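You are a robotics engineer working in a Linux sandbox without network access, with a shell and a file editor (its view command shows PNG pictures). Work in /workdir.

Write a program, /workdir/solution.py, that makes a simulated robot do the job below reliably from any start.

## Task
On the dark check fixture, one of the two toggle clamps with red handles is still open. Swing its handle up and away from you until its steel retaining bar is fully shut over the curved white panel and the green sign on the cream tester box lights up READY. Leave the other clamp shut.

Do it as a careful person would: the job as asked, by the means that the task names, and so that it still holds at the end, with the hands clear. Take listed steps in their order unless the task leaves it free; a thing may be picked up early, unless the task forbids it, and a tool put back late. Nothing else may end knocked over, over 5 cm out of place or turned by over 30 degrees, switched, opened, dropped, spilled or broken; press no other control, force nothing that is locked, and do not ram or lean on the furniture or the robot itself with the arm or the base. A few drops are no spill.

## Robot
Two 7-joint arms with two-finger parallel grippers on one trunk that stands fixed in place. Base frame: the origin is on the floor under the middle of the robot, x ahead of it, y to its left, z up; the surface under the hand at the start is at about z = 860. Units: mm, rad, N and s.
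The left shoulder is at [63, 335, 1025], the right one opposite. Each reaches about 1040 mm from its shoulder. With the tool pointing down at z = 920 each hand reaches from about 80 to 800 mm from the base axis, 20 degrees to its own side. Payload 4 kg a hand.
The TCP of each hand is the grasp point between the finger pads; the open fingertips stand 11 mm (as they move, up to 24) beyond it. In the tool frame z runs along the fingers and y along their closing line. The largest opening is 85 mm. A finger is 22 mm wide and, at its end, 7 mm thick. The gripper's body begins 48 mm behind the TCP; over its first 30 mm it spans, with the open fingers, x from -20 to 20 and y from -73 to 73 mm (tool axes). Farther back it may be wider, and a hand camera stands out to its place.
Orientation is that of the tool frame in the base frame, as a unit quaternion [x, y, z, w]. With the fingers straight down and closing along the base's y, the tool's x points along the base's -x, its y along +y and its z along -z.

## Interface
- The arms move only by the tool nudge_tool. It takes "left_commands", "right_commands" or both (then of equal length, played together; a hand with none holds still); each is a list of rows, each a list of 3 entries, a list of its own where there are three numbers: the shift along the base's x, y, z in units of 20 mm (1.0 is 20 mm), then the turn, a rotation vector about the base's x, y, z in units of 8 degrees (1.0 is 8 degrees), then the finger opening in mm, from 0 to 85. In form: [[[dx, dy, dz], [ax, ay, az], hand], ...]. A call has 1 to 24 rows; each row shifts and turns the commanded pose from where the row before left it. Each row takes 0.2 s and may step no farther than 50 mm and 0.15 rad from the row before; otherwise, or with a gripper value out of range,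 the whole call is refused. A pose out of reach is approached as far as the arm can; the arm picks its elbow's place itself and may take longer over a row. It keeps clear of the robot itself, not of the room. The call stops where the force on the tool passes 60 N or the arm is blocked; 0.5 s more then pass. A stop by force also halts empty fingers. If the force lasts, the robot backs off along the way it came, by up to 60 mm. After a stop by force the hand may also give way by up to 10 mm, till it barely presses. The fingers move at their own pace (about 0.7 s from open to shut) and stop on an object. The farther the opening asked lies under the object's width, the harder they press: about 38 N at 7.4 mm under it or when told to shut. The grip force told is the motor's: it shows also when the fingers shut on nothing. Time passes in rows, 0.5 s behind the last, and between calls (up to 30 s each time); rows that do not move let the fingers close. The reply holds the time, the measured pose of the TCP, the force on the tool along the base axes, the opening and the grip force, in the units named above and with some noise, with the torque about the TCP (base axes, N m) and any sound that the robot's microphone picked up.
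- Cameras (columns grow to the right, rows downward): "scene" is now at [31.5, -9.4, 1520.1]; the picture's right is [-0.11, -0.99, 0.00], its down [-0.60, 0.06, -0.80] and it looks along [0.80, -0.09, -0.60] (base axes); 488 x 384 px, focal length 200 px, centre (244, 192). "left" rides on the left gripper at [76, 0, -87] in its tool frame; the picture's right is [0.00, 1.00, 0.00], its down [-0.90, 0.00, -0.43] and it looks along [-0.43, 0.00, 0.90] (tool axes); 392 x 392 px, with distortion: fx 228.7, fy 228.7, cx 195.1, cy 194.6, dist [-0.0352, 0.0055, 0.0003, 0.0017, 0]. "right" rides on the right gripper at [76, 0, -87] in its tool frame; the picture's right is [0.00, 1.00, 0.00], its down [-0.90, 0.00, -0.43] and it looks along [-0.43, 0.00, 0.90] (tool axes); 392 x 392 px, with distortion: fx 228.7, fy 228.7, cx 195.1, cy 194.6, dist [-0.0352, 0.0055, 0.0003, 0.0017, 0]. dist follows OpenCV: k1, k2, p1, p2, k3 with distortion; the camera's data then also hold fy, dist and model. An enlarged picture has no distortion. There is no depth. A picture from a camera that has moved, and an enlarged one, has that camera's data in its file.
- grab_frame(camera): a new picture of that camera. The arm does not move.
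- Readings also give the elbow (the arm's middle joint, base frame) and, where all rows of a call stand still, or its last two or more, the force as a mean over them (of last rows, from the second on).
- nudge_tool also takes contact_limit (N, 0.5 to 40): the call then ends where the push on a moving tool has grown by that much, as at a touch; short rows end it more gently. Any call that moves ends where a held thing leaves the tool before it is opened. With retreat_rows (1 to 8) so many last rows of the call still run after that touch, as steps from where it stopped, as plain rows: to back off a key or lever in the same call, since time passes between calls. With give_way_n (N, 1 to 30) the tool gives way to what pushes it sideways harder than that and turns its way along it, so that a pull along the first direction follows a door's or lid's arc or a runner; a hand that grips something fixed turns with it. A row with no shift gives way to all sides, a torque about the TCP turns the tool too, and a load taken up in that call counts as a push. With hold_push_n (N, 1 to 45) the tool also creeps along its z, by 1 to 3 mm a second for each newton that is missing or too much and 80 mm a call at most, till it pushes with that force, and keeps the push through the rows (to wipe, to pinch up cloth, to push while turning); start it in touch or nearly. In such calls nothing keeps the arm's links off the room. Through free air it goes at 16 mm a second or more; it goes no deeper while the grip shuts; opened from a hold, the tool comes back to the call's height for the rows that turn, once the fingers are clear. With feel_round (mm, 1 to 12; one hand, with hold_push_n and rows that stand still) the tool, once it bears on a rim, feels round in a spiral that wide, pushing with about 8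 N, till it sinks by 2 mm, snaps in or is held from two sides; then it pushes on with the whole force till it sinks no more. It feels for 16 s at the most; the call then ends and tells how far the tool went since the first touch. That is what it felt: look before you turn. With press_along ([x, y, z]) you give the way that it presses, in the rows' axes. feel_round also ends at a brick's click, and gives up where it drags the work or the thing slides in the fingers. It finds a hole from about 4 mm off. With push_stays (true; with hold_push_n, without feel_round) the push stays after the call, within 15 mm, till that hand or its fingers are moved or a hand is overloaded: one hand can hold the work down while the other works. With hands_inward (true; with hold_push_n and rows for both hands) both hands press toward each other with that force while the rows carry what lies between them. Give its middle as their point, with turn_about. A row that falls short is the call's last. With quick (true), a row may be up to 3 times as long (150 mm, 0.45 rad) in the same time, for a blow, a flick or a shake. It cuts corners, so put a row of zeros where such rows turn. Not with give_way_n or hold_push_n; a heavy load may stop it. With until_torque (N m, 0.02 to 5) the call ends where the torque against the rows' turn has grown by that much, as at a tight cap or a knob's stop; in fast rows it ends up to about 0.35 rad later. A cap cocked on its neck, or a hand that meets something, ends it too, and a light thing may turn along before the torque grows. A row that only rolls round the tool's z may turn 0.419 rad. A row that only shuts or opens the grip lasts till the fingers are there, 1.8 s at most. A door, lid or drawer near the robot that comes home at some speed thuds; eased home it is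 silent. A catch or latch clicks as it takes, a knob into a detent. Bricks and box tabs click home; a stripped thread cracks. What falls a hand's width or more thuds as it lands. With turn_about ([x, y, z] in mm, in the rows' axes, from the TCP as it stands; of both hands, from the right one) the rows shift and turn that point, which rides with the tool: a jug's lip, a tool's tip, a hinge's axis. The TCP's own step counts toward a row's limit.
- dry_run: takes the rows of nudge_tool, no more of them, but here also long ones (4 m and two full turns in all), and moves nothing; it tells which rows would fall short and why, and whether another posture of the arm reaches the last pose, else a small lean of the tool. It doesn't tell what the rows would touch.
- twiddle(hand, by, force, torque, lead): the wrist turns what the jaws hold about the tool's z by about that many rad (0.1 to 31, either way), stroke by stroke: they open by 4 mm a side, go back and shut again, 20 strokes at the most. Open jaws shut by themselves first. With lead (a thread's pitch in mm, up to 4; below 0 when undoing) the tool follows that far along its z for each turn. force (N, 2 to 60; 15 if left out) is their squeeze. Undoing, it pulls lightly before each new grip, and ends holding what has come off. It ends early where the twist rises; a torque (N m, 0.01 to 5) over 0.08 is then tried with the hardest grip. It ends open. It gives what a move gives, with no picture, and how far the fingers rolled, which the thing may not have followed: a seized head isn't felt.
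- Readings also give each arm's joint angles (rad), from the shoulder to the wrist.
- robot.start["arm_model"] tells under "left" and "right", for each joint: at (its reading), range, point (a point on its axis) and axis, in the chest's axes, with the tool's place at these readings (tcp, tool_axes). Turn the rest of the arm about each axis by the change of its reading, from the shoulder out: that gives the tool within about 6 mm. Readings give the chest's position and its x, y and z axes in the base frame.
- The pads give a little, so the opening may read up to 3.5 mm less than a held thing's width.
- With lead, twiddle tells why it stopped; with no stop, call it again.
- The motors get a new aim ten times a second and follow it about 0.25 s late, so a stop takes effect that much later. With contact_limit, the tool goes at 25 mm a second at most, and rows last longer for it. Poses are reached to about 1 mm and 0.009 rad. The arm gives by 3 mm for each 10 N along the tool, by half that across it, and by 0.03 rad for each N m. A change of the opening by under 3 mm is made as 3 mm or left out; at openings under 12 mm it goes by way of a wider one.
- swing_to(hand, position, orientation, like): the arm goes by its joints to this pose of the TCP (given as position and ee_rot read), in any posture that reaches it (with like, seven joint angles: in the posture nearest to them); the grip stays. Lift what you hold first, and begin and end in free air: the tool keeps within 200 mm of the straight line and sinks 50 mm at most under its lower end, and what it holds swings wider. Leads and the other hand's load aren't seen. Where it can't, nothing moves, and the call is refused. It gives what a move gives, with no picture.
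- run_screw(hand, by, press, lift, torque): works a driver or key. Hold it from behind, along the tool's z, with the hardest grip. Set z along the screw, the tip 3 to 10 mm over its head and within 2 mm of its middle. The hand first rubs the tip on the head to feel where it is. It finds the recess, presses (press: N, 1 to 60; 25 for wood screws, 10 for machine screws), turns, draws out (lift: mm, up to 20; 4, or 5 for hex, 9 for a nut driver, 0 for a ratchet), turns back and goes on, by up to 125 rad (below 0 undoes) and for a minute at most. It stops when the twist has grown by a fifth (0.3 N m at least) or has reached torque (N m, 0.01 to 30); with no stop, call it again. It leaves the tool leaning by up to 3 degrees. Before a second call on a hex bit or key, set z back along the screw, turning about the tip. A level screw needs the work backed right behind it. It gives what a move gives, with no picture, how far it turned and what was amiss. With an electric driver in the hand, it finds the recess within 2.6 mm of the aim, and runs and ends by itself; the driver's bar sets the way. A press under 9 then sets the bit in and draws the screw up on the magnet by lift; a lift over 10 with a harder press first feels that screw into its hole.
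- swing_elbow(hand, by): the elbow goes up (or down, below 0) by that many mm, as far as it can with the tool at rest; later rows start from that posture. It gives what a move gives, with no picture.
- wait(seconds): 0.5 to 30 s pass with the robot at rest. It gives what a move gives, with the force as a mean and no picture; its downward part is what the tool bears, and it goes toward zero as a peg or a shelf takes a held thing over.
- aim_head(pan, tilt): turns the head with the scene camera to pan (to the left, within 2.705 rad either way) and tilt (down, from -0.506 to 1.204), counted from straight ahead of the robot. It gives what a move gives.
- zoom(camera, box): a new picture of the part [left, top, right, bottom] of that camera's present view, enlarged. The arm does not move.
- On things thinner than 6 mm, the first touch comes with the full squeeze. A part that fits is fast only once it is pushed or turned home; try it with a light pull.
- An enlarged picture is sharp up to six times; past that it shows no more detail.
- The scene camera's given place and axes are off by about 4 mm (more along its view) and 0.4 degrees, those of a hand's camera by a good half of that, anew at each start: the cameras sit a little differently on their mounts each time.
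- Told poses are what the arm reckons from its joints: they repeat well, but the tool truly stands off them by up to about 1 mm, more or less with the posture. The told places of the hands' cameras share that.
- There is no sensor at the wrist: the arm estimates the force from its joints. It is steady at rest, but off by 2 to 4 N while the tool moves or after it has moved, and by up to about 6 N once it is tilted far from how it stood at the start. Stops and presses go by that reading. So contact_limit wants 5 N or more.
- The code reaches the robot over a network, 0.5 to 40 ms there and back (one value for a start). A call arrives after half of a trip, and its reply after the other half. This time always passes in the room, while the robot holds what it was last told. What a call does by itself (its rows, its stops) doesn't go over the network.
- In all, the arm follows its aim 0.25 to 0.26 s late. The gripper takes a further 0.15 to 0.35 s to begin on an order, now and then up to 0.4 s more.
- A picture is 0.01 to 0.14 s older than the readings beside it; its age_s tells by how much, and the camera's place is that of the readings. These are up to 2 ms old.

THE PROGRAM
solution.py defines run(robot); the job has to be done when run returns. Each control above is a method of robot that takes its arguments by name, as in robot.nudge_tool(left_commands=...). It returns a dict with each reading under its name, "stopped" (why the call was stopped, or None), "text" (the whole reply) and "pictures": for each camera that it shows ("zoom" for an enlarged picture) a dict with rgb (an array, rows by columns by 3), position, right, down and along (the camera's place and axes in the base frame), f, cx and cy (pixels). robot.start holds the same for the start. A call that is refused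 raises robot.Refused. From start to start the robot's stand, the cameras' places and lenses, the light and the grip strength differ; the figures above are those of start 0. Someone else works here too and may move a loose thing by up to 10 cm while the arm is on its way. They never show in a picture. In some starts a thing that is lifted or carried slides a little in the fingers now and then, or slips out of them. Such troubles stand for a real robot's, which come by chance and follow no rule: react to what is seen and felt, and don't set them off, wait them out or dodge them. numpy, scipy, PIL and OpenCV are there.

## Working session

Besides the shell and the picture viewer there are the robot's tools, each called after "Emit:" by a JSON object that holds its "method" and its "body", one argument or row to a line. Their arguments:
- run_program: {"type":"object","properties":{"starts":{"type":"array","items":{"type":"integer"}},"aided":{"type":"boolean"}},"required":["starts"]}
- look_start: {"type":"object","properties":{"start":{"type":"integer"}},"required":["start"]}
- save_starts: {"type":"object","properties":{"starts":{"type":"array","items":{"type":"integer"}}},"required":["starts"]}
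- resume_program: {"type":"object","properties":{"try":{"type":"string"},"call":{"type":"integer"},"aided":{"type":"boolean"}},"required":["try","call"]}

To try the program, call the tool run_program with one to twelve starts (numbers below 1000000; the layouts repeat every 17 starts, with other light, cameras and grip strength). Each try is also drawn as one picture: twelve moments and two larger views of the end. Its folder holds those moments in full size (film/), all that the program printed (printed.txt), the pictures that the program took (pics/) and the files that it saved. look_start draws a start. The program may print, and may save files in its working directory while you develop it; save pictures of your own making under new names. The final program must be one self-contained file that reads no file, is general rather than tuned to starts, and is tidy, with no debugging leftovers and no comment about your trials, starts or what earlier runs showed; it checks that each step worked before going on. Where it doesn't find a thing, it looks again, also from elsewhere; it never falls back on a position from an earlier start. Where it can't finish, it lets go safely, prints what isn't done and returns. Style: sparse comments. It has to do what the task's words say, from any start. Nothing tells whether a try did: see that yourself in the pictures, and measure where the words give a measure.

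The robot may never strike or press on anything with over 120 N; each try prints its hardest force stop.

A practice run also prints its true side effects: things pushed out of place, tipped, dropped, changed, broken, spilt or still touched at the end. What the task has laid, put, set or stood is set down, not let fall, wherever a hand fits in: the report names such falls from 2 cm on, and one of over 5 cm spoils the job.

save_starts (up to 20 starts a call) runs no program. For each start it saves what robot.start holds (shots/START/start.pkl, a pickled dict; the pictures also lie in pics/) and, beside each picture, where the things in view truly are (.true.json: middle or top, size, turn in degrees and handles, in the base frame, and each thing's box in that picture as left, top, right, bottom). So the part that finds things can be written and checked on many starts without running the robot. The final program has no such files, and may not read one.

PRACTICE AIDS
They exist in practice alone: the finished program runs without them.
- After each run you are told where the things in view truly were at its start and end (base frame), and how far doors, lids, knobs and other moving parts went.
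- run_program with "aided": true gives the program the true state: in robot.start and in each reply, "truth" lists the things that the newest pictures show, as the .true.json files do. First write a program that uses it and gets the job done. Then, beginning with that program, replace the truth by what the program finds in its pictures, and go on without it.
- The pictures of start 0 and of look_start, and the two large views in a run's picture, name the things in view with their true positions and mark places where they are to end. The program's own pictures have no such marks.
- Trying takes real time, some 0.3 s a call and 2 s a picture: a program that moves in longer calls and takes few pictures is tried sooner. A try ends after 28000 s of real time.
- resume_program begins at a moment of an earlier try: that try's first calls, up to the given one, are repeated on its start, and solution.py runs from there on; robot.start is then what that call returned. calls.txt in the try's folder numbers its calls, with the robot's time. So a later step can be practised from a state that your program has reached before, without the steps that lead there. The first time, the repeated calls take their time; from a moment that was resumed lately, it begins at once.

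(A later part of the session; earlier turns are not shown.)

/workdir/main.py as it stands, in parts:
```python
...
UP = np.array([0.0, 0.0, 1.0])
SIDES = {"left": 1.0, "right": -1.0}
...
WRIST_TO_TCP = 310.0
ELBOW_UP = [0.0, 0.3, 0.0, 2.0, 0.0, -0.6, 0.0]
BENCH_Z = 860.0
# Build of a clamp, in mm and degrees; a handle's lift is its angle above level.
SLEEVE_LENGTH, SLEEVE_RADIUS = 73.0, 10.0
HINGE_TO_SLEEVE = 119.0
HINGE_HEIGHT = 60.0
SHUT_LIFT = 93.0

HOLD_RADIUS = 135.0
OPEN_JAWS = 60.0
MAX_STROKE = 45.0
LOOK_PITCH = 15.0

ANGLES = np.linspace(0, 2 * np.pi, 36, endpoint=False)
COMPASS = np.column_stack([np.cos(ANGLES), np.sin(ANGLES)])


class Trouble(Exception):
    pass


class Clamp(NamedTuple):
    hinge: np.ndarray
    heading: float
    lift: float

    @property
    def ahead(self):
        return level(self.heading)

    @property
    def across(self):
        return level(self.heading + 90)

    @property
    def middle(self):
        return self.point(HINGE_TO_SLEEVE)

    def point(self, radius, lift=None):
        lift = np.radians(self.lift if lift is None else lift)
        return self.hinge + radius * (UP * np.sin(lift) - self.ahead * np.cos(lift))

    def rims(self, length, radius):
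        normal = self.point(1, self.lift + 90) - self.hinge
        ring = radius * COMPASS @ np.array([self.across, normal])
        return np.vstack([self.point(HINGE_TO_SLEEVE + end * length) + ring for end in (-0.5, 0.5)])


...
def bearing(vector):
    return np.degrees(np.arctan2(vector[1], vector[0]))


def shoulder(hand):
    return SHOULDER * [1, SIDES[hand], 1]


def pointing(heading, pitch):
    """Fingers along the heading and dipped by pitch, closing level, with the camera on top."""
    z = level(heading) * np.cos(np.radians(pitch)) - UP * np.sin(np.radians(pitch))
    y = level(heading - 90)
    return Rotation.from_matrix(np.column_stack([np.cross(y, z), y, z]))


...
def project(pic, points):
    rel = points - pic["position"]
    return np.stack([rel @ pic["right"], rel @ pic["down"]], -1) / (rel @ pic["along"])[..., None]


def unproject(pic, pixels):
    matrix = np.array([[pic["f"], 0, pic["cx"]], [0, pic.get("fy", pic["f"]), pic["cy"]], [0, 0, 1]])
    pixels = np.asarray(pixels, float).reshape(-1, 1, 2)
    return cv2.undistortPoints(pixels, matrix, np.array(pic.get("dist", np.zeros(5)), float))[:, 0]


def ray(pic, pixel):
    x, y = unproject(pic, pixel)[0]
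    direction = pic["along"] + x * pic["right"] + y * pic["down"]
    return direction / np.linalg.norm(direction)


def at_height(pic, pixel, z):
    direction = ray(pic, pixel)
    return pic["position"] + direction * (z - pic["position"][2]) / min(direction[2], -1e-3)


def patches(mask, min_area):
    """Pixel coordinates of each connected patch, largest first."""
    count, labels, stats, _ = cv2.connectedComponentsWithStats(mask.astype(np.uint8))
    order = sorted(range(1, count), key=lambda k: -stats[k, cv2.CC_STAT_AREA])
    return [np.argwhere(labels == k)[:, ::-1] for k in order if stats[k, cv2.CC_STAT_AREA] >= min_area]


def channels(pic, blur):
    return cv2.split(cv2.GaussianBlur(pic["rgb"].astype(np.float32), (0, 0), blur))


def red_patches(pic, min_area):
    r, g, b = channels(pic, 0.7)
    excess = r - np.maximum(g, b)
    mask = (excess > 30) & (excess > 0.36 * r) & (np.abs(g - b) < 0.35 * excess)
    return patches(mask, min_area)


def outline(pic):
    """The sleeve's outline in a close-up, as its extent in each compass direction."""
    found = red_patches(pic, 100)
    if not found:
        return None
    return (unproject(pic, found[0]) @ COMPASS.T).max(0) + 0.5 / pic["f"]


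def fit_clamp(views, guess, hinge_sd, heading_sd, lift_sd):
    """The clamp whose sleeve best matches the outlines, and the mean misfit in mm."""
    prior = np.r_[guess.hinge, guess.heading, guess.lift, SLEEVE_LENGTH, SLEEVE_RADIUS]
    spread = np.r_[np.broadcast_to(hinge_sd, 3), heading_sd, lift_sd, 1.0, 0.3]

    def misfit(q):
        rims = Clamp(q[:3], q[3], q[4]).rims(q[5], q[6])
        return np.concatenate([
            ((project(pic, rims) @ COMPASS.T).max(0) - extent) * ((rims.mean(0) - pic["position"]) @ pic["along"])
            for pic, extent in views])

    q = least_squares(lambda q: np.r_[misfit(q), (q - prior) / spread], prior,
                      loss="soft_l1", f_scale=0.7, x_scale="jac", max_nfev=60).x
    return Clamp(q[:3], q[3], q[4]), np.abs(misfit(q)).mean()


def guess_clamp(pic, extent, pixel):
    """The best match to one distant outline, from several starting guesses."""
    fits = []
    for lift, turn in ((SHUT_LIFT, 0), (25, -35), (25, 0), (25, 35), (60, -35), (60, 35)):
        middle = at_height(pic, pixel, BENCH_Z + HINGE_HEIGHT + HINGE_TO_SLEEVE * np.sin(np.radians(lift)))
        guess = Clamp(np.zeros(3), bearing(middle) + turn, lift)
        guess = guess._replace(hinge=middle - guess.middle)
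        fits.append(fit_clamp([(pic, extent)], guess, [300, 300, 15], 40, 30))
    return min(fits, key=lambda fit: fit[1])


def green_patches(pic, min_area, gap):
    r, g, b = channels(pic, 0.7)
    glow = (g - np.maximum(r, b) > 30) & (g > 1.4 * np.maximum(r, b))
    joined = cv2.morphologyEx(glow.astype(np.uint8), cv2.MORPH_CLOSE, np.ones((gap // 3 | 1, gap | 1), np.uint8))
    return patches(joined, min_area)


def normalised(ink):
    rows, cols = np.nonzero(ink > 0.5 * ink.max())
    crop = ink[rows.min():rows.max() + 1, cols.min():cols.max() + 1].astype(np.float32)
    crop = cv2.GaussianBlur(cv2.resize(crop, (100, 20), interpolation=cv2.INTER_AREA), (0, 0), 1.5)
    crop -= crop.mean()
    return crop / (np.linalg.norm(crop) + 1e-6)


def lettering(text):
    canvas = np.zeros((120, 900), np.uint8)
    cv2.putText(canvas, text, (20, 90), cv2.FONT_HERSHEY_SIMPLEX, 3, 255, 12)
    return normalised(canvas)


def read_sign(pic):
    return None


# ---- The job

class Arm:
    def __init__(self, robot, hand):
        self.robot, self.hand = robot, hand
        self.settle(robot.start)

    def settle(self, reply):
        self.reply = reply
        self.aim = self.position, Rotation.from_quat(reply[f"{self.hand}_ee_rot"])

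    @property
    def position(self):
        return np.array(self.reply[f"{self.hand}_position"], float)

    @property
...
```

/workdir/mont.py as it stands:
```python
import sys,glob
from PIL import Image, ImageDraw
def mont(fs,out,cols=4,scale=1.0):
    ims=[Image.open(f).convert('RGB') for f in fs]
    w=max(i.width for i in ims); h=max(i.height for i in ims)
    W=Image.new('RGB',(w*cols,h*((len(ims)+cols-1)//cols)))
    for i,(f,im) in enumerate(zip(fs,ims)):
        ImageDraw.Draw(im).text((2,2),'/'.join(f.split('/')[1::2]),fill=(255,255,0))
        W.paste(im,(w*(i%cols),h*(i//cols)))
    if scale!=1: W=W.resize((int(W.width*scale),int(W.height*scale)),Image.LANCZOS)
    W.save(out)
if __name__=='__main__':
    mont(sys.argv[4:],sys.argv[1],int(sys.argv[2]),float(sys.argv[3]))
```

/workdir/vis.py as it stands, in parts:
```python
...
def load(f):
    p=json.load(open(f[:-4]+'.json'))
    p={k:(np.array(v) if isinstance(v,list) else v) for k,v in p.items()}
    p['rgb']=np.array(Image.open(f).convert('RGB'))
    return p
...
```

Emit:
{"method": "run_program", "body": {
  "starts": [0,1,2],
  "aided": true
}}

```text
start 0: the program ran to its end; ended at 58 s after 48 calls; force stops 0; side effects: none; picture: runs/006_start0/film.png
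truly, at the start (base frame, mm): first toggle clamp middle [839.0, -76.0, 958.0], turned to 70.0 degrees (shut 0.0, open 70.0)
truly, at the end (base frame, mm): first toggle clamp middle [929.0, -47.0, 1017.0], turned to -0.0 degrees (shut 0.0, open 70.0); first toggle clamp link middle [925.0, -48.0, 960.0], turned to -0.0 degrees (shut 0.0, open 75.0); first toggle clamp arm middle [955.0, -38.0, 943.0], turned to 0.0 degrees (shut 0.0, open 104.0); second toggle clamp middle [925.0, -423.0, 1017.0], turned to -0.0 degrees (shut 0.0, open 70.0); second toggle clamp link middle [922.0, -422.0, 960.0], turned to -0.0 degrees (shut 0.0, open 75.0)
truly, parts that move: first toggle clamp turns from 0 (shut) to 70 (open) degrees: 70 at the start, -0 to 70 on the way, -0 at the end; first toggle clamp arm turns from 0 (shut) to 104 (open) degrees: 103.9 at the start, 0 to 103.9 on the way, 0 at the end; first toggle clamp link turns from 0 (shut) to 75 (open) degrees: 74.9 at the start, -0 to 74.9 on the way, -0 at the end; second toggle clamp turns from 0 (shut) to 70 (open) degrees: -0 at the start, -0 to -0 on the way, -0 at the end; second toggle clamp arm turns from 0 (shut) to 104 (open) degrees: 0 at the start, 0 to 0 on the way, 0 at the end; green check button slides from 0 (shut) to 4 (open) mm: -0 at the start, -0 to -0 on the way, -0 at the end; second toggle clamp link turns from 0 (shut) to 75 (open) degrees: -0 at the start, -0 to -0 on the way, -0 at the end
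783)) 0.175672699925798
  22.6 nudge r 3  [743.7, -107.9, 970.6] F [-5.6, 1.4, -1.1] w 60.4 0.1 q [0.24, 0.93, -0.09, 1.98, 0.02, -1.34, 0.07] [70.0]  
  25.9 nudge r 3 15 [810.2, -86.3, 969.6] F [-5.3, 1.2, -1.6] w 60.0 0.1 q [0.25, 0.99, -0.09, 1.73, 0.01, -1.15, 0.06] [70.0]  
  27.4 nudge r 1  [809.5, -84.6, 970.2] F [-6.1, 2.8, -1.6] w 20.1 37.5 q [0.26, 0.99, -0.09, 1.73, 0.02, -1.15, 0.06] [70.0]  
  31.4 nudge r 16 32 [862.4, -67.2, 1032.8] F [-4.3, 1.3, -6.0] w 20.1 37.7 q [0.33, 0.79, 0.04, 1.1, -0.09, 0.33, 0.07] [32.4]  
  32.8 nudge r 1  [863.3, -67.9, 1035.0] F [-4.3, -1.0, -0.3] w 60.0 0.0 q [0.33, 0.79, 0.04, 1.11, -0.09, 0.31, 0.07] [31.8]  
  33.9 nudge r 3  [808.9, -84.7, 1076.5] F [-3.0, 0.1, -1.9] w 60.0 0.2 q [0.34, 0.62, 0.04, 1.3, -0.08, 0.29, 0.07] [31.8]  
  35.4 nudge r 4  [768.8, -173.5, 1066.3] F [-4.3, 0.5, -0.9] w 60.0 0.1 q [-0.1, 0.59, -0.37, 1.86, 0.09, -0.56, 0.15] [31.8]  
  36.6 nudge r 3  [747.9, -106.5, 1065.9] F [-5.7, -0.3, -0.9] w 60.0 0.1 q [0.12, 0.57, -0.28, 1.87, -0.14, -0.61, 0.26] [31.8]  
survey Clamp(hinge=array([927.1, -47.7, 916.9]), heading=np.float64(17.97730651334535), lift=np.float64(61.773887649725125)) 0.16343551198647446
  38.2 nudge r 4  [799.7, -88.4, 1036.1] F [-6.7, 1.2, -1.4] w 60.0 0.2 q [0.14, 0.96, -0.28, 1.76, 0.04, -1.26, 0.21] [31.8]  
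  41.5 nudge r 2 15 [866.2, -66.7, 1035.3] F [-6.8, 0.5, -2.1] w 60.0 0.0 q [0.17, 1.04, -0.26, 1.49, 0.04, -1.08, 0.2] [31.8]  
  43.1 nudge r 1  [865.9, -66.3, 1035.7] F [-6.8, 1.4, -1.9] w 19.2 37.5 q [0.17, 1.04, -0.26, 1.49, 0.04, -1.08, 0.2] [31.8]  
  46.8 nudge r 16 32 [933.6, -44.0, 1049.7] F [-23.1, -7.5, -1.9] w 19.2 38.2 q [0.35, 0.94, 0.09, 0.92, -0.3, 0.18, 0.23] [-0.0]  
  48.6 nudge r 1  [934.4, -43.5, 1049.5] F [-5.3, -1.4, -0.6] w 60.4 0.0 q [0.35, 0.94, 0.09, 0.92, -0.3, 0.17, 0.24] [-0.0]  
  49.9 nudge r 3  [879.9, -61.4, 1081.7] F [-4.1, 0.6, -0.6] w 60.4 0.1 q [0.34, 0.76, 0.05, 1.17, -0.28, 0.1, 0.26] [-0.0]  
  51.7 nudge r 3  [836.3, -149.5, 1083.3] F [-4.9, 0.0, -0.6] w 60.4 0.1 q [-0.07, 0.69, -0.41, 1.58, -0.04, -0.38, 0.3] [-0.0]  
  53.7 nudge r 3  [815.3, -84.2, 1082.3] F [-5.4, -1.0, -1.3] w 60.4 0.1 q [0.15, 0.66, -0.27, 1.6, -0.23, -0.42, 0.36] [-0.0]  
survey Clamp(hinge=array([926.4, -48.1, 917.2]), heading=np.float64(17.9716496503586), lift=np.float64(93.65597402807964)) 0.18343758619304532
  56.3 nudge r 6  [654.0, -135.4, 1167.5] F [-5.4, -0.1, -1.5] w 60.4 0.1 q [0.02, 0.2, -0.35, 2.02, -0.19, -0.38, 0.24] [-0.0]

start 1: the program ran to its end; ended at 59 s after 48 calls; force stops 0; side effects: none; picture: runs/006_start1/film.png
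truly, at the start (base frame, mm): first toggle clamp middle [789.0, -26.0, 958.0], turned to 70.0 degrees (shut 0.0, open 70.0)
truly, at the end (base frame, mm): first toggle clamp middle [879.0, 3.0, 1017.0], turned to -0.0 degrees (shut 0.0, open 70.0); first toggle clamp link middle [875.0, 2.0, 960.0], turned to -0.0 degrees (shut 0.0, open 75.0); first toggle clamp arm middle [905.0, 12.0, 943.0], turned to 0.0 degrees (shut 0.0, open 104.0); second toggle clamp middle [875.0, -373.0, 1017.0], turned to -0.0 degrees (shut 0.0, open 70.0); second toggle clamp link middle [872.0, -372.0, 960.0], turned to -0.0 degrees (shut 0.0, open 75.0)
truly, parts that move: first toggle clamp turns from 0 (shut) to 70 (open) degrees: 70 at the start, -0 to 70 on the way, -0 at the end; first toggle clamp arm turns from 0 (shut) to 104 (open) degrees: 103.9 at the start, 0 to 103.9 on the way, 0 at the end; first toggle clamp link turns from 0 (shut) to 75 (open) degrees: 74.9 at the start, -0 to 74.9 on the way, -0 at the end; second toggle clamp turns from 0 (shut) to 70 (open) degrees: -0 at the start, -0 to -0 on the way, -0 at the end; second toggle clamp link turns from 0 (shut) to 75 (open) degrees: -0 at the start, -0 to -0 on the way, -0 at the end; second toggle clamp arm turns from 0 (shut) to 104 (open) degrees: 0 at the start, 0 to 0 on the way, 0 at the end
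t=np.float64(22.34796702078922)) 0.3831051507929654
  22.3 nudge r 3  [689.1, -55.9, 973.1] F [0.1, 0.2, -0.1] w 60.0 0.1 q [0.16, 0.99, -0.46, 2.07, -0.1, -1.48, 0.38] [70.0]  
  25.6 nudge r 3 15 [755.1, -34.1, 973.4] F [-2.0, -0.3, -0.2] w 60.4 0.0 q [0.17, 1.02, -0.44, 1.84, -0.09, -1.28, 0.39] [70.0]  
  27.2 nudge r 1  [756.2, -36.6, 973.2] F [-1.3, -3.0, -0.1] w 19.9 30.6 q [0.17, 1.02, -0.44, 1.84, -0.09, -1.28, 0.39] [70.0]  
  31.3 nudge r 16 32 [808.9, -19.1, 1036.4] F [-0.4, 3.2, -3.8] w 19.9 30.4 q [0.77, 0.78, 0.69, 1.27, -1.0, 0.4, 0.62] [34.2]  
  34.0 nudge r 1  [808.9, -19.1, 1036.4] F [1.0, 0.6, 0.4] w 60.4 0.1 q [0.78, 0.78, 0.69, 1.27, -1.0, 0.39, 0.61] [34.0]  
  35.1 nudge r 3  [756.2, -37.6, 1079.9] F [1.2, 2.5, 0.6] w 60.4 0.0 q [0.87, 0.61, 0.74, 1.44, -0.92, 0.37, 0.61] [34.0]  
  37.6 nudge r 4  [713.7, -122.1, 1071.2] F [1.4, 0.7, -0.5] w 60.4 0.0 q [-0.2, 0.6, -0.73, 1.98, -0.32, -0.71, 0.61] [34.0]  
  38.8 nudge r 3  [691.6, -54.6, 1070.1] F [0.2, -0.5, 1.0] w 60.4 0.1 q [0.0, 0.6, -0.69, 1.97, -0.51, -0.8, 0.69] [34.0]  
survey Clamp(hinge=array([870.9,   4.2, 919.9]), heading=np.float64(18.25379105310636), lift=np.float64(59.51342554165034)) 0.19591012607626634
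  40.3 nudge r 4  [739.3, -39.6, 1038.3] F [-0.3, -0.1, -0.4] w 60.4 0.0 q [0.07, 1.01, -0.6, 1.88, -0.02, -1.41, 0.52] [34.0]  
  43.7 nudge r 2 15 [805.5, -17.8, 1037.4] F [-0.6, -0.2, -0.1] w 60.4 0.0 q [0.1, 1.07, -0.58, 1.64, -0.01, -1.23, 0.52] [34.0]  
  45.0 nudge r 1  [806.8, -20.4, 1037.9] F [-0.2, -1.8, 0.4] w 19.6 30.4 q [0.09, 1.07, -0.58, 1.64, -0.01, -1.23, 0.52] [33.8]  
  49.3 nudge r 16 32 [881.4, 4.6, 1057.3] F [-12.1, -3.4, 3.3] w 19.6 31.0 q [0.74, 0.94, 0.8, 1.05, -1.28, 0.38, 0.74] [-0.0]  
  51.1 nudge r 1  [882.4, 4.5, 1056.9] F [-0.1, 1.1, 0.6] w 60.4 0.1 q [0.74, 0.94, 0.8, 1.05, -1.27, 0.38, 0.73] [-0.0]  
  52.2 nudge r 2  [826.6, -14.0, 1088.9] F [0.5, 0.0, 0.3] w 60.4 0.0 q [0.81, 0.76, 0.74, 1.28, -1.27, 0.31, 0.87] [-0.0]  
  54.7 nudge r 3  [778.3, -100.0, 1082.8] F [0.3, 0.5, 0.5] w 60.4 0.0 q [0.94, 0.78, 1.05, 1.78, -2.56, 0.7, 2.07] [-0.0]  
  56.1 nudge r 3  [756.0, -33.4, 1082.9] F [0.4, 0.1, -0.6] w 60.4 0.0 q [1.11, 0.8, 1.09, 1.77, -2.65, 0.58, 2.07] [-0.0]  
survey Clamp(hinge=array([869.8,   3.7, 919.5]), heading=np.float64(18.237594064729414), lift=np.float64(94.0793943342623)) 0.2416074792142002
  57.9 nudge r 6  [595.2, -86.6, 1167.0] F [0.7, 1.4, -0.7] w 60.4 0.0 q [1.74, 0.37, 1.55, 2.16, -2.64, 0.45, 2.36] [-0.0]

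start 2: the program ran to its end; ended at 57 s after 48 calls; force stops 0; side effects: none; picture: runs/006_start2/film.png
truly, at the start (base frame, mm): first toggle clamp middle [789.0, 24.0, 958.0], turned to 70.0 degrees (shut 0.0, open 70.0); green check button middle [670.0, 465.0, 935.0], slid to -0.0 (shut 0.0, open 4.0)
truly, at the end (base frame, mm): first toggle clamp middle [867.0, 49.0, 1017.0], turned to 7.4 degrees (shut 0.0, open 70.0); first toggle clamp link middle [872.0, 51.0, 960.0], turned to 5.6 degrees (shut 0.0, open 75.0); first toggle clamp arm middle [905.0, 62.0, 943.0], turned to 0.1 degrees (shut 0.0, open 104.0); second toggle clamp middle [875.0, -323.0, 1017.0], turned to -0.0 degrees (shut 0.0, open 70.0)
truly, parts that move: first toggle clamp turns from 0 (shut) to 70 (open) degrees: 70 at the start, 6.2 to 70 on the way, 7.4 at the end; green check button slides from 0 (shut) to 4 (open) mm: -0 at the start, -0 to -0 on the way, -0 at the end; first toggle clamp arm turns from 0 (shut) to 104 (open) degrees: 103.9 at the start, 0 to 103.9 on the way, 0.1 at the end; first toggle clamp link turns from 0 (shut) to 75 (open) degrees: 74.9 at the start, 4.6 to 74.9 on the way, 5.6 at the end; second toggle clamp turns from 0 (shut) to 70 (open) degrees: -0 at the start, -0 to -0 on the way, -0 at the end; second toggle clamp link turns from 0 (shut) to 75 (open) degrees: -0 at the start, -0 to -0 on the way, -0 at the end; second toggle clamp arm turns from 0 (shut) to 104 (open) degrees: 0 at the start, 0 to 0 on the way, 0 at the end
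oat64(22.181824715846645)) 0.17861903939519458
  22.2 nudge r 3  [683.1, -8.5, 972.9] F [-1.2, -2.8, -0.4] w 60.5 0.1 q [0.52, 0.92, -0.1, 2.01, -0.28, -1.4, 0.13] [70.0]  
  25.5 nudge r 3 15 [749.9, 13.6, 971.8] F [-0.8, -2.8, 0.3] w 59.9 0.1 q [0.5, 0.98, -0.08, 1.78, -0.26, -1.21, 0.16] [70.0]  
  27.0 nudge r 1  [750.1, 12.4, 972.0] F [-1.0, -5.0, -0.1] w 19.9 22.9 q [0.5, 0.98, -0.08, 1.78, -0.25, -1.21, 0.16] [70.0]  
  31.1 nudge r 16 32 [802.4, 29.4, 1038.3] F [-5.5, 0.0, 1.2] w 19.9 23.6 q [0.84, 0.81, 0.68, 1.2, -0.8, 0.38, 0.36] [34.2]  
  32.4 nudge r 1  [803.4, 29.3, 1037.3] F [-2.4, -1.9, -0.7] w 59.6 0.1 q [0.83, 0.81, 0.68, 1.2, -0.8, 0.38, 0.36] [34.1]  
  33.6 nudge r 3  [749.8, 11.8, 1078.5] F [-1.3, -0.6, 0.0] w 59.6 0.0 q [0.93, 0.65, 0.73, 1.37, -0.74, 0.36, 0.36] [34.1]  
  35.6 nudge r 4  [709.3, -73.0, 1069.2] F [-1.2, -2.0, 0.1] w 59.6 0.0 q [0.21, 0.52, -0.29, 1.95, -0.29, -0.66, 0.34] [34.1]  
  36.8 nudge r 3  [687.5, -6.7, 1068.9] F [-1.6, -3.9, 0.1] w 59.6 0.0 q [0.42, 0.54, -0.24, 1.91, -0.52, -0.7, 0.46] [34.1]  
survey Clamp(hinge=array([866.8,  53.2, 919.7]), heading=np.float64(18.292631424233914), lift=np.float64(59.082214173486534)) 0.19482978965717124
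  38.4 nudge r 4  [734.2, 9.6, 1035.2] F [-1.3, -2.6, 0.1] w 59.6 0.1 q [0.43, 0.93, -0.21, 1.83, -0.22, -1.36, 0.26] [34.1]  
  41.7 nudge r 3 15 [800.6, 31.6, 1034.6] F [-1.6, -2.1, 0.9] w 59.6 0.0 q [0.42, 1.01, -0.19, 1.57, -0.2, -1.18, 0.27] [34.1]  
  43.2 nudge r 1  [801.7, 29.1, 1035.7] F [-0.5, -3.9, 1.0] w 19.6 22.4 q [0.42, 1.0, -0.19, 1.57, -0.19, -1.18, 0.26] [34.0]  
  47.3 nudge r 16 32 [876.4, 53.6, 1054.6] F [-16.1, -9.3, 2.7] w 19.3 23.1 q [0.77, 0.97, 0.74, 0.94, -0.93, 0.37, 0.38] [6.2]  
  49.9 nudge r 1  [874.3, 52.8, 1054.1] F [-1.1, -1.4, -0.6] w 60.5 0.1 q [0.77, 0.96, 0.73, 0.96, -0.93, 0.36, 0.39] [7.4]  
  50.9 nudge r 2  [823.1, 36.0, 1087.6] F [-0.6, -2.0, 0.0] w 60.5 0.1 q [0.83, 0.79, 0.67, 1.19, -0.91, 0.27, 0.48] [7.4]  
  52.9 nudge r 3  [778.1, -49.6, 1083.8] F [-2.2, -2.7, 0.8] w 60.5 0.1 q [0.17, 0.64, -0.36, 1.69, -0.38, -0.54, 0.51] [7.4]  
  54.1 nudge r 3  [756.0, 16.3, 1082.6] F [-1.0, -1.7, 0.1] w 60.5 0.1 q [0.38, 0.64, -0.27, 1.66, -0.6, -0.57, 0.61] [7.4]  
survey Clamp(hinge=array([866. ,  52.5, 919.7]), heading=np.float64(18.293892896474283), lift=np.float64(85.79772460070576)) 0.1776046937692462
  56.1 nudge r 6  [579.8, -42.3, 1167.5] F [-1.6, -2.5, -1.7] w 60.5 0.2 q [0.42, 0.16, -0.3, 2.09, -0.81, -0.57, 0.67] [7.4]
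```

```bash
cd /workdir; for i in 0 1 2; do grep -E "^(cand|survey)" runs/006_start$i/printed.txt | sed 's/np.float64//g'; done; ls runs/006_start0/pics/*.png | wc -l; python3 mont.py pics/m0.png 6 0.55 $(ls runs/006_start1/pics/*.png | grep -v 000_ )
```

```text
cand Clamp(hinge=array([ 901.5, -400.7,  943.3]), heading=(-52.797189507830346), lift=(89.47911515532687)) 0.33527491598403003
cand Clamp(hinge=array([ 454.7,  358. , 1180.8]), heading=(38.821217119681485), lift=(31.220779619536945)) 0.6612986965075701
cand Clamp(hinge=array([932.5, -38.8, 931.3]), heading=(18.96072098777583), lift=(21.074333378733385)) 0.21894412702392296
survey Clamp(hinge=array([929.5, -47.2, 919. ]), heading=(17.984762948133557), lift=(22.27879714010783)) 0.175672699925798
survey Clamp(hinge=array([927.1, -47.7, 916.9]), heading=(17.97730651334535), lift=(61.773887649725125)) 0.16343551198647446
survey Clamp(hinge=array([926.4, -48.1, 917.2]), heading=(17.9716496503586), lift=(93.65597402807964)) 0.18343758619304532
cand Clamp(hinge=array([ 847.5, -355.4,  935.1]), heading=(8.44732823952742), lift=(89.77050440003237)) 0.26447140013809356
cand Clamp(hinge=array([ 434.2,  407.6, 1164.8]), heading=(47.326822646583615), lift=(31.201587050017604)) 0.6522561867670409
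cand Clamp(hinge=array([871.1,   5.9, 929.2]), heading=(18.29279261461222), lift=(21.733608210072564)) 0.19711866576827775
survey Clamp(hinge=array([873.4,   5.3, 921.7]), heading=(18.167758789881265), lift=(22.34796702078922)) 0.3831051507929654
survey Clamp(hinge=array([870.9,   4.2, 919.9]), heading=(18.25379105310636), lift=(59.51342554165034)) 0.19591012607626634
survey Clamp(hinge=array([869.8,   3.7, 919.5]), heading=(18.237594064729414), lift=(94.0793943342623)) 0.2416074792142002
cand Clamp(hinge=array([ 833.6, -315. ,  944.2]), heading=(-60.57482201557639), lift=(88.97737909167911)) 0.2606574554594858
cand Clamp(hinge=array([ 392.5,  385.2, 1198.1]), heading=(45.6247361469662), lift=(31.19886898863758)) 0.6285544360926161
cand Clamp(hinge=array([858.7,  47.7, 931.8]), heading=(18.00944410527183), lift=(22.127653947889602)) 0.236327853158499
survey Clamp(hinge=array([868.9,  53.8, 921.9]), heading=(18.282418546991973), lift=(22.181824715846645)) 0.17861903939519458
survey Clamp(hinge=array([866.8,  53.2, 919.7]), heading=(18.292631424233914), lift=(59.082214173486534)) 0.19482978965717124
survey Clamp(hinge=array([866. ,  52.5, 919.7]), heading=(18.293892896474283), lift=(85.79772460070576)) 0.1776046937692462
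25
```

View /workdir/pics/m0.png

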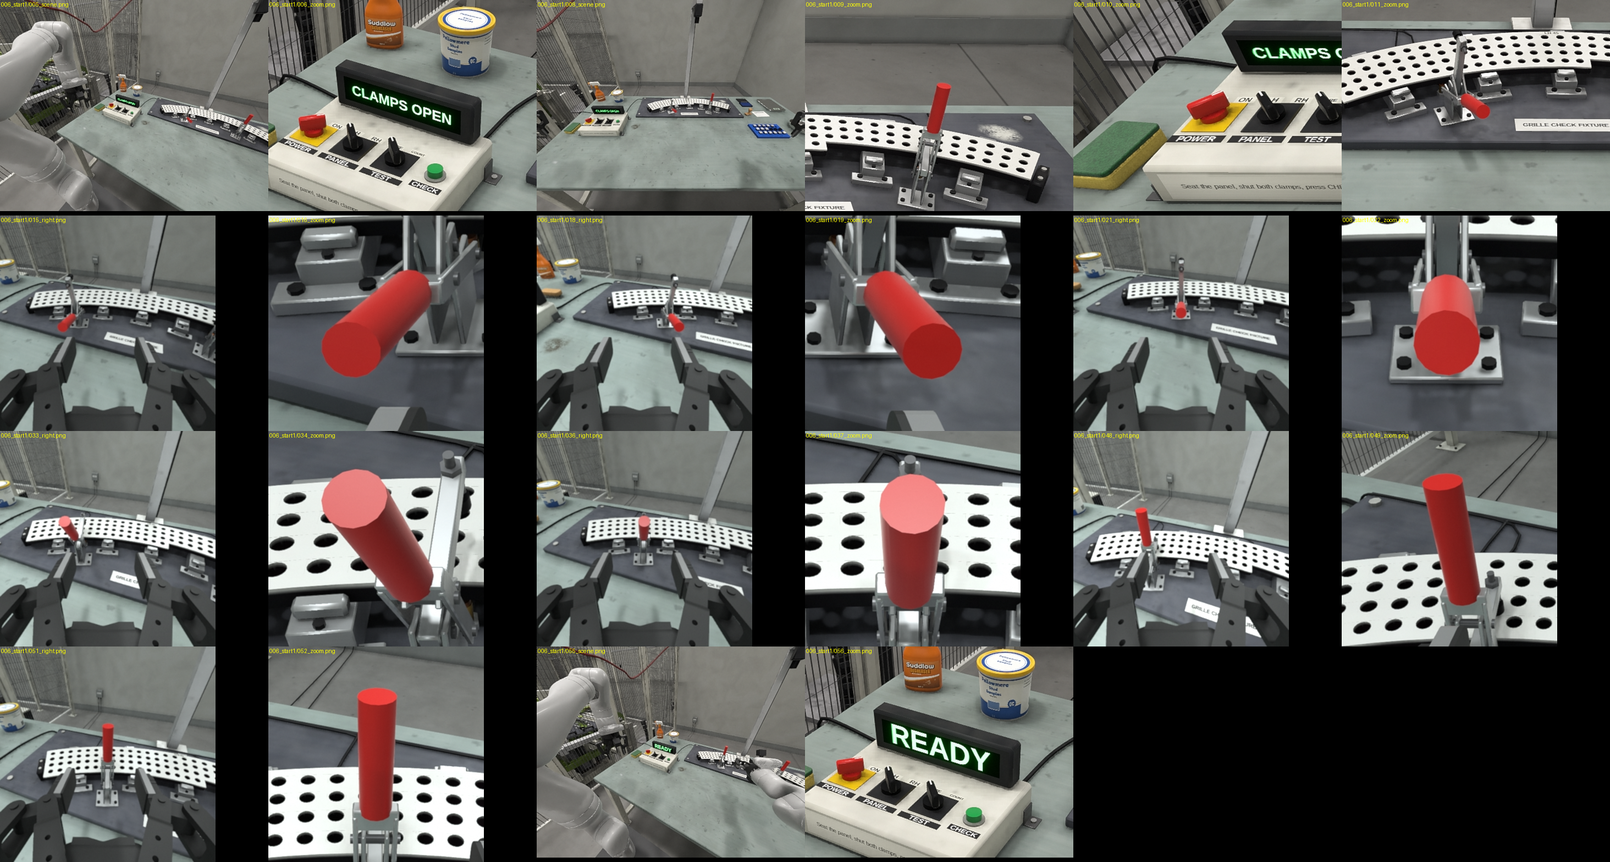

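```bash
cd /workdir; cat > calib.py <<'EOF'
import glob, numpy as np, main as M
from vis import load
from scipy.optimize import least_squares
from scipy.spatial.transform import Rotation as R
truth={0:([924,-48.7,920],[70,31.8,0]),1:([874,1.3,920],[70,34.0,0]),2:([874,51.3,920],[70,34.1,7.4])}
data=[]
for s,(P,angs) in truth.items():
    fs=[f for f in sorted(glob.glob(f'runs/006_start{s}/pics/*zoom.png'))]
    ps=[load(f) for f in fs]; ps=[p for p in ps if p['position'][2]<1400]
    assert len(ps)==7
    for p,k in zip(ps,[0,0,0,1,1,2,2]): data.append((s,p,M.outline(p),np.array(P),angs[k]))
def res(q):
    lever,noff,l0,L,r,hd=q[:6]; out=[]
    for s,p,e,P,a in data:
        o=q[6+6*s:12+6*s]
        A=np.array([p['right'],p['down'],p['along']])
        A2=R.from_rotvec(o[3:],degrees=True).as_matrix()@A
        pp=dict(position=p['position']+o[:3]@A,right=A2[0],down=A2[1],along=A2[2])
        M.HINGE_TO_SLEEVE=lever
        c=M.Clamp(P,hd,l0-a); n=c.point(1,c.lift+90)-c.hinge
        X=c.rims(L,r)+n*noff
        out.append(((M.project(pp,X)@M.COMPASS.T).max(0)-e)*((X.mean(0)-p['position'])@p['along']))
    return np.concatenate(out+[q[6:]*np.tile([.1,.1,.1,1,1,1],3)])
o=least_squares(res,np.r_[119,0,93,73,10,18,np.zeros(18)],loss='soft_l1',f_scale=0.3)
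np.set_printoptions(precision=2,suppress=True)
print(o.x[:6]); print(o.x[6:].reshape(3,6)); print(np.abs(o.fun[:-18]).reshape(3,7,-1).mean(-1))
EOF
python3 calib.py
```

```text
[117.48   0.29  92.85  75.77   9.93  18.15]
[[-0.05  0.94 -4.31  0.07 -0.03  0.14]
 [ 2.41 -1.01  0.77  0.21 -0.33  0.29]
 [ 3.4  -4.65  5.12  0.29 -0.06 -0.13]]
[[0.2  0.2  0.22 0.17 0.22 0.22 0.19]
 [0.19 0.22 0.26 0.22 0.23 0.29 0.19]
 [0.2  0.15 0.17 0.24 0.21 0.2  0.14]]
```

```bash
cd /workdir; python3 - <<'EOF'
s=open('main.py').read()
a=s.index('def green_patches'); b=s.index('# ---- The job')
s=s[:a]+'''def green_patches(pic, min_area, gap):
    """Patches of lit green, joined across gaps of that many pixels."""
    r, g, b = channels(pic, 0.7)
    rest = np.maximum(r, b)
    glow = ((g - rest > 25) & (g > 1.4 * rest)).astype(np.uint8)
    return patches(cv2.morphologyEx(glow, cv2.MORPH_CLOSE, np.ones((gap // 3 | 1, gap | 1), np.uint8)), min_area)


def signature(ink):
    rows, cols = np.nonzero(ink > 0.5 * ink.max())
    crop = ink[rows.min():rows.max() + 1, cols.min():cols.max() + 1].astype(np.float32)
    crop = cv2.GaussianBlur(cv2.resize(crop, (100, 20), interpolation=cv2.INTER_AREA), (0, 0), 1.5)
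    crop -= crop.mean()
    return crop / (np.linalg.norm(crop) + 1e-6)


def lettering(text):
    canvas = np.zeros((120, 900), np.uint8)
    return signature(cv2.putText(canvas, text, (20, 90), cv2.FONT_HERSHEY_SIMPLEX, 3, 255, 12))


def read_sign(pic):
    """Which of the tester's messages a close-up shows, or None."""
    found = green_patches(pic, 200, 21)
    if not found:
        return None
    field = cv2.fillConvexPoly(np.zeros(pic["rgb"].shape[:2], np.uint8), cv2.convexHull(found[0]), 1)
    ink = channels(pic, 0.7)[1] * field
    centre, (width, height), angle = cv2.minAreaRect(np.argwhere(ink > 0.6 * ink.max())[:, ::-1])
    slope = (angle + (90 if width < height else 0) + 90) % 180 - 90
    ink = cv2.warpAffine(ink, cv2.getRotationMatrix2D(centre, slope, 1.0), ink.shape[::-1])
    shapes = [signature(cv2.warpAffine(ink, np.array([[1, slant, -slant * centre[1]], [0, 1, 0]]), ink.shape[::-1]))
              for slant in np.linspace(-0.9, 0.9, 19)]
    scores = {text: np.max(np.sum(shapes * lettering(text), axis=(1, 2))) for text in ("READY", "CLAMPS OPEN")}
    print(scores)
    best = max(scores, key=scores.get)
    return best if scores[best] > 0.5 else None


'''+s[b:]
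s=s.replace('SLEEVE_LENGTH, SLEEVE_RADIUS = 73.0, 10.0','SLEEVE_LENGTH, SLEEVE_RADIUS = 75.5, 10.0').replace('HINGE_TO_SLEEVE = 119.0','HINGE_TO_SLEEVE = 117.5')
open('main.py','w').write(s)
EOF
python3 - <<'EOF'
import glob, main as M
from vis import load
for s in range(3):
    fs=sorted(glob.glob(f'runs/006_start{s}/pics/*zoom.png'))
    for f in fs:
        p=load(f)
        if p['position'][2]>1400: print(f, M.read_sign(p))
EOF
```

```text
{'READY': np.float32(-0.05742738), 'CLAMPS OPEN': np.float32(0.79983866)}
runs/006_start0/pics/006_zoom.png CLAMPS OPEN
runs/006_start0/pics/009_zoom.png None
{'READY': np.float32(-0.00014863908), 'CLAMPS OPEN': np.float32(-0.0010533333)}
runs/006_start0/pics/010_zoom.png None
runs/006_start0/pics/011_zoom.png None
{'READY': np.float32(0.89713407), 'CLAMPS OPEN': np.float32(-0.025326088)}
runs/006_start0/pics/056_zoom.png READY
{'READY': np.float32(-0.056715123), 'CLAMPS OPEN': np.float32(0.785817)}
runs/006_start1/pics/006_zoom.png CLAMPS OPEN
runs/006_start1/pics/009_zoom.png None
{'READY': np.float32(-0.009330515), 'CLAMPS OPEN': np.float32(-0.052440364)}
runs/006_start1/pics/010_zoom.png None
runs/006_start1/pics/011_zoom.png None
{'READY': np.float32(0.8940375), 'CLAMPS OPEN': np.float32(-0.027101032)}
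runs/006_start1/pics/056_zoom.png READY
{'READY': np.float32(-0.05723887), 'CLAMPS OPEN': np.float32(0.8028713)}
runs/006_start2/pics/006_zoom.png CLAMPS OPEN
runs/006_start2/pics/009_zoom.png None
{'READY': np.float32(-0.02841635), 'CLAMPS OPEN': np.float32(-0.048758306)}
runs/006_start2/pics/010_zoom.png None
runs/006_start2/pics/011_zoom.png None
{'READY': np.float32(-0.04484371), 'CLAMPS OPEN': np.float32(0.8171513)}
runs/006_start2/pics/056_zoom.png CLAMPS OPEN
```

```bash
cd /workdir; python3 - <<'EOF'
s=open('main.py').read()
s=s.replace('    print(scores)\n','')
s=s.replace('''HOLD_RADIUS = 135.0
OPEN_JAWS = 60.0
MAX_STROKE = 45.0
LOOK_PITCH = 15.0
''','''OPEN_JAWS = 60.0
TIP_EDGE = np.array([11.0, 0.0, 24.0])  # upper edge of the shut fingertips, in the tool frame
TOUCH_RADIUS = 128.0
PUSH_PITCH, LOOK_PITCH = 7.0, 15.0
FREE_SWING_END = SHUT_LIFT - 15
PRESS_FORCES = (25.0, 32.0, 38.0, 38.0)

# Places of the hand for a look at the handle: to its left, short of it, above it.
LOOKOUTS = [(-80, 150, 70), (70, 150, 70), (0, 150, 45)]
SPARE_LOOKOUTS = [(-50, 210, 130), (50, 210, 130), (0, 180, 20)]
STAND_OFF = (0, 260, 160)
''')
s=s.replace('''    def rims(self, length, radius):
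        normal = self.point(1, self.lift + 90) - self.hinge
        ring = radius * COMPASS @ np.array([self.across, normal])
''','''    def tangent(self, lift):
        return self.point(1, lift + 90) - self.hinge

    def rims(self, length, radius):
        ring = radius * COMPASS @ np.array([self.across, self.tangent(self.lift)])
''')
a=s.index('# ---- The job')
s=s[:a]+'''# ---- Motion

def lookout(clamp, aside, short, above):
    place = clamp.middle + clamp.across * aside - clamp.ahead * short + UP * above
    return place, pointing(clamp.heading, LOOK_PITCH)


def push_pose(clamp, lift, short=0.0):
    """The pose in which the shut fingertips bear on the handle from behind at that lift."""
    rotation = pointing(clamp.heading, PUSH_PITCH)
    touch = clamp.point(TOUCH_RADIUS, lift) - SLEEVE_RADIUS * clamp.tangent(lift)
    return touch - rotation.apply(TIP_EDGE + [0, 0, short]), rotation


class Arm:
    def __init__(self, robot, hand):
        self.robot, self.hand = robot, hand
        self.reply = robot.start
        self.aim = self.pose

    def reading(self, name):
        return np.array(self.reply[f"{self.hand}_{name}"], float)

    @property
    def pose(self):
        return self.reading("position"), Rotation.from_quat(self.reading("ee_rot"))

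    def follow(self, poses, jaws, **options):
        """Pass through the poses; returns what kept the hand from the last one, or None."""
        rows = []
        for position, rotation in poses:
            shift, turn = position - self.aim[0], (rotation * self.aim[1].inv()).as_rotvec(degrees=True)
            steps = int(max(np.linalg.norm(shift) / 35, np.linalg.norm(turn) / 7)) + 1
            rows += [[(shift / steps / 20).tolist(), (turn / steps / 8).tolist(), jaws]] * steps
            self.aim = position, rotation
        hindrance = None
        for first in range(0, len(rows), 24):
            self.reply = self.robot.nudge_tool(**{f"{self.hand}_commands": rows[first:first + 24]}, **options)
            hindrance = self.reply["stopped"]
            if hindrance:
                break
        if not hindrance and np.linalg.norm(self.pose[0] - self.aim[0]) > 20:
            hindrance = "the pose is out of reach"
        if hindrance:
            self.aim = self.pose
        return hindrance

    def move(self, pose, jaws, **options):
        """A move that ends in free air."""
        hindrance = self.follow([pose], jaws, **options)
        self.aim = self.pose
        if hindrance:
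            raise Trouble(f"the {self.hand} hand did not get through: {hindrance}")

    def set_jaws(self, jaws):
        self.follow([self.aim], jaws)

    def swing(self, pose):
        self.reply = self.robot.swing_to(hand=self.hand, position=pose[0].tolist(),
                                         orientation=pose[1].as_quat().tolist(), like=ELBOW_UP)
        self.aim = self.pose
        if self.reply["stopped"] or np.linalg.norm(self.aim[0] - pose[0]) > 20:
            raise Trouble(f"the {self.hand} arm did not come round")

    def back_off(self):
        """Release whatever the jaws hold, then draw straight back."""
        jaws = 0.0
        if self.reading("width") > 8:
            jaws = OPEN_JAWS
            self.set_jaws(jaws)
        position, rotation = self.aim
        self.follow([(position - rotation.apply([0, 0, 80]), rotation)], jaws)
        self.aim = self.pose


# ---- The job

class Job:
    def __init__(self, robot):
        self.robot = robot
        self.arms = {hand: Arm(robot, hand) for hand in SIDES}
        self.arm = None
        self.left_to_do = "the open clamp is not shut"

    def picture(self, camera):
        return self.robot.grab_frame(camera=camera)["pictures"][camera]

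    def close_up(self, camera, pic, patch):
        size = np.array(pic["rgb"].shape[1::-1], float)
        low, high = patch.min(0), patch.max(0) + 1
        half = size / 2 * np.clip(1.8 * ((high - low) / size).max(), 1 / 6, 0.9)
        centre = np.clip((low + high) / 2, half, size - half)
        box = np.rint(np.r_[centre - half, centre + half]).astype(int).tolist()
        return self.robot.zoom(camera=camera, box=box)["pictures"]["zoom"]

    def clear_view(self):
        for hand, arm in self.arms.items():
            outward = Rotation.from_euler("z", 70 * SIDES[hand], degrees=True)
            arm.follow([(shoulder(hand) + [220, 160 * SIDES[hand], 180], outward * arm.aim[1])], OPEN_JAWS)

    def open_clamp_in_view(self, camera):
        pic = self.picture(camera)
        clamps = []
        for patch in red_patches(pic, 5)[:12]:
            place = at_height(pic, patch.mean(0), BENCH_Z + HINGE_HEIGHT + HINGE_TO_SLEEVE / 2)
            if not (350 < place[0] < 1300 and abs(place[1]) < 800):
                continue
            view = outline(self.close_up(camera, pic, patch))
            if view:
                clamp, misfit = guess_clamp(view)
                print('cand', clamp, misfit)  #DBG
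                on_fixture = abs(clamp.hinge[2] - BENCH_Z - HINGE_HEIGHT) < 70
                if misfit < 1.2 and on_fixture and clamp.lift < FREE_SWING_END:
                    clamps.append((misfit, clamp))
        return min(clamps, key=lambda pair: pair[0])[1] if clamps else None

    def find_open_clamp(self):
        for pan in (0.0, -0.45, 0.45):
            self.robot.aim_head(pan=pan, tilt=0.6)
            clamp = self.open_clamp_in_view("scene")
            if clamp:
                return clamp
        for hand, arm in self.arms.items():
            parked = arm.aim
            arm.swing((shoulder(hand) + [480, -180 * SIDES[hand], 170], pointing(0, LOOK_PITCH)))
            clamp = self.open_clamp_in_view(hand)
            arm.swing(parked)
            if clamp:
                return clamp
        raise Trouble("no open clamp is in sight")

    def view_handle(self, clamp):
        camera = self.arm.hand
        pic = self.picture(camera)

        def off_course(patch):
            return np.linalg.norm(np.cross(ray(pic, patch.mean(0)), clamp.middle - pic["position"]))

        near = [patch for patch in red_patches(pic, 60) if off_course(patch) < 160]
        return outline(self.close_up(camera, pic, min(near, key=off_course))) if near else None

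    def measure(self, clamp, hinge_sd, heading_sd):
        """Where the handle stands now, from several sides."""
        for spots in (LOOKOUTS, SPARE_LOOKOUTS):
            views = []
            for spot in spots:
                self.arm.move(lookout(clamp, *spot), OPEN_JAWS)
                views.append(self.view_handle(clamp))
            views = [view for view in views if view]
            if len(views) >= 2:
                found, misfit = min((fit_clamp(views, clamp._replace(lift=lift), hinge_sd, heading_sd, 60)
                                     for lift in (25, 60, SHUT_LIFT)), key=lambda fit: fit[1])
                print('survey', found, misfit)  #DBG
                if misfit < 1.0:
                    return found
        raise Trouble("the hand's camera cannot make out the handle")

    def centre_on_handle(self, clamp):
        """Pinch the sleeve once: that confirms it is there and gives the plane in which it swings."""
        arm = self.arm
        hold, rotation = clamp.point(TOUCH_RADIUS), pointing(clamp.heading, PUSH_PITCH)
        arm.move((hold - rotation.apply([0, 0, 70]), rotation), OPEN_JAWS)
        arm.move((hold, rotation), OPEN_JAWS, contact_limit=15)
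        arm.set_jaws(0.0)
        if abs(arm.reading("width") - 2 * SLEEVE_RADIUS) > 5:
            raise Trouble("the handle is not between the fingers")
        offset = (arm.pose[0] - clamp.hinge) @ clamp.across
        print('offset', offset)  #DBG
        arm.back_off()
        return clamp._replace(hinge=clamp.hinge + offset * clamp.across)

    def swing_up(self, clamp):
        """Bring the shut fingertips behind the handle and carry it along its arc, short of the toggle."""
        arm = self.arm
        start = min(clamp.lift - 8, FREE_SWING_END)
        arm.move(push_pose(clamp, start, short=55), 0.0)
        arm.set_jaws(0.0)
        arm.move(push_pose(clamp, start), 0.0, contact_limit=15)
        if clamp.lift >= FREE_SWING_END:
            return
        hindrance = arm.follow([push_pose(clamp, lift) for lift in np.linspace(start, FREE_SWING_END, 24)],
                               0.0, contact_limit=20)
        if hindrance:
            raise Trouble(f"the handle did not swing freely: {hindrance}")
        expected = clamp._replace(lift=FREE_SWING_END)
        view = self.view_handle(expected)
        print('mid', view and fit_clamp([view], expected, 1, 0.3, 60))  #DBG
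        if view and fit_clamp([view], expected, 1, 0.3, 60)[0].lift < FREE_SWING_END - 15:
            raise Trouble("the handle did not follow the fingertips")

    def press_home(self, clamp, force):
        """Push on in small steps, over the toggle's dead centre, until the handle bears on its stop."""
        arm = self.arm
        at_rest = arm.reading("wrist_force")
        for lift in np.arange(FREE_SWING_END, SHUT_LIFT + 12, 0.75):
            hindrance = arm.follow([push_pose(clamp, lift)], 0.0)
            if hindrance:
                raise Trouble(f"the push was cut short: {hindrance}")
            push = (at_rest - arm.reading("wrist_force")) @ clamp.tangent(lift)
            print(f'press {lift:.1f} {push:.1f}', [x.get('now') for x in arm.reply.get('truth', []) if x['name'] == 'first toggle clamp'])  #DBG
            if push > force:
                return
        raise Trouble("the fingertips met no stop")

    def sign(self):
        for pan in (0.5, 0.0, -0.5, 0.9):
            self.robot.aim_head(pan=pan, tilt=0.6)
            pic = self.picture("scene")
            for patch in green_patches(pic, 20, 7)[:3]:
                text = read_sign(self.close_up("scene", pic, patch))
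                if text:
                    return text
        return None

    def stand_off(self, clamp):
        self.arm.move(lookout(clamp, *STAND_OFF), OPEN_JAWS)

    def do(self):
        self.clear_view()
        clamp = self.find_open_clamp()
        wrist = clamp.middle - clamp.ahead * WRIST_TO_TCP
        self.arm = self.arms[min(SIDES, key=lambda hand: np.linalg.norm(wrist - shoulder(hand)))]
        self.arm.swing(lookout(clamp, *STAND_OFF))
        clamp = self.measure(clamp, 100, 60)
        for force in PRESS_FORCES:
            try:
                centred = self.centre_on_handle(clamp)
                self.swing_up(centred)
                self.press_home(centred, force)
                clamp = clamp._replace(lift=SHUT_LIFT)
            except Trouble as trouble:
                print(f"Looking again: {trouble}.")
            self.arm.back_off()
            clamp = self.measure(clamp, 10, 0.3)
            if clamp.lift > SHUT_LIFT - 3:
                self.left_to_do = "the handle stands shut, but READY is not confirmed"
                self.stand_off(clamp)
                text = self.sign()
                if text == "READY":
                    return
                if text is None:
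                    raise Trouble("the sign cannot be read")
        raise Trouble("repeated pushes did not do it")


def run(robot):
    job = Job(robot)
    try:
        job.do()
        print("Done: the clamp is shut and the sign reads READY.")
    except (Trouble, robot.Refused) as trouble:
        if job.arm:
            job.arm.back_off()
        print(f"Not done: {job.left_to_do} ({trouble}).")
'''
a=s.index('def outline'); b=s.index('def green_patches')
s=s[:a]+'''def outline(pic):
    """The sleeve in a close-up: the picture, its middle pixel and its extent in each compass direction."""
    found = red_patches(pic, 100)
    if not found:
        return None
    return View(pic, found[0].mean(0), (unproject(pic, found[0]) @ COMPASS.T).max(0) + 0.5 / pic["f"])


def fit_clamp(views, guess, hinge_sd, heading_sd, lift_sd):
    """The clamp whose sleeve best matches the outlines, and the mean misfit in mm."""
    prior = np.r_[guess.hinge, guess.heading, guess.lift, SLEEVE_LENGTH, SLEEVE_RADIUS]
    spread = np.r_[np.broadcast_to(hinge_sd, 3), heading_sd, lift_sd, 1.0, 0.3]

    def misfit(q):
        rims = Clamp(q[:3], q[3], q[4]).rims(q[5], q[6])
        errors = []
        for pic, _, extent in views:
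            depth = (rims.mean(0) - pic["position"]) @ pic["along"]
            errors.append(((project(pic, rims) @ COMPASS.T).max(0) - extent) * depth)
        return np.concatenate(errors)

    q = least_squares(lambda q: np.r_[misfit(q), (q - prior) / spread], prior,
                      loss="soft_l1", f_scale=0.7, x_scale="jac", max_nfev=60).x
    return Clamp(q[:3], q[3], q[4]), np.abs(misfit(q)).mean()


def guess_clamp(view):
    """The best match to one distant outline, from several starting guesses."""
    fits = []
    for lift, turn in ((SHUT_LIFT, 0), (25, -35), (25, 0), (25, 35), (60, -35), (60, 35)):
        height = BENCH_Z + HINGE_HEIGHT + HINGE_TO_SLEEVE * np.sin(np.radians(lift))
        middle = at_height(view.pic, view.pixel, height)
        guess = Clamp(np.zeros(3), bearing(middle) + turn, lift)
        fits.append(fit_clamp([view], guess._replace(hinge=middle - guess.middle), [300, 300, 15], 40, 30))
    return min(fits, key=lambda fit: fit[1])


'''+s[b:]
s=s.replace('''class Clamp(NamedTuple):''','''class View(NamedTuple):
    pic: dict
    pixel: np.ndarray
    extent: np.ndarray


class Clamp(NamedTuple):''')
open('main.py','w').write(s)
EOF
cat > dbg.py <<'EOF'


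import builtins as _b
_log = []
def print(*a):
    _log.append(' '.join(str(x) for x in a).replace('np.float64', '').replace('array', ''))

class _Spy:
    def __init__(self, robot):
        self._r = robot
        self.start = robot.start
        self.Refused = robot.Refused
    def __getattr__(self, name):
        fn = getattr(self._r, name)
        def call(**k):
            r = fn(**k)
            if name in ('nudge_tool', 'swing_to'):
                h = k.get('hand') or ('right' if 'right_commands' in k else 'left')
                n = len(k.get(h + '_commands', []))
                extra = [l for l in r['text'].split('\n') if not l.startswith(('left', 'right', 'chest', 'head', 't:'))]
                now = [x.get('now') for x in r.get('truth', []) if x['name'] == 'first toggle clamp']
                print(' ', r['t'], name[:5], h[0], n, k.get('contact_limit', ''), r[h + '_position'], 'F', r[h + '_wrist_force'], 'w', r[h + '_width'], r[h + '_finger_force'], 'q', np.round(r[h + '_joint angles'], 2).tolist(), now, r['stopped'] or '', extra or '')
            return r
        return call

_run = run
def run(robot):
    np.set_printoptions(precision=1, suppress=True)
    try:
        _run(_Spy(robot))
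    finally:
        open('log.txt', 'w').write('\n'.join(_log) + '\n')
        _b.print('\n'.join(l for l in _log if l.startswith(('Done', 'Not', 'Look'))))
EOF
cat main.py dbg.py > solution.py
```

```text
(no output)
```

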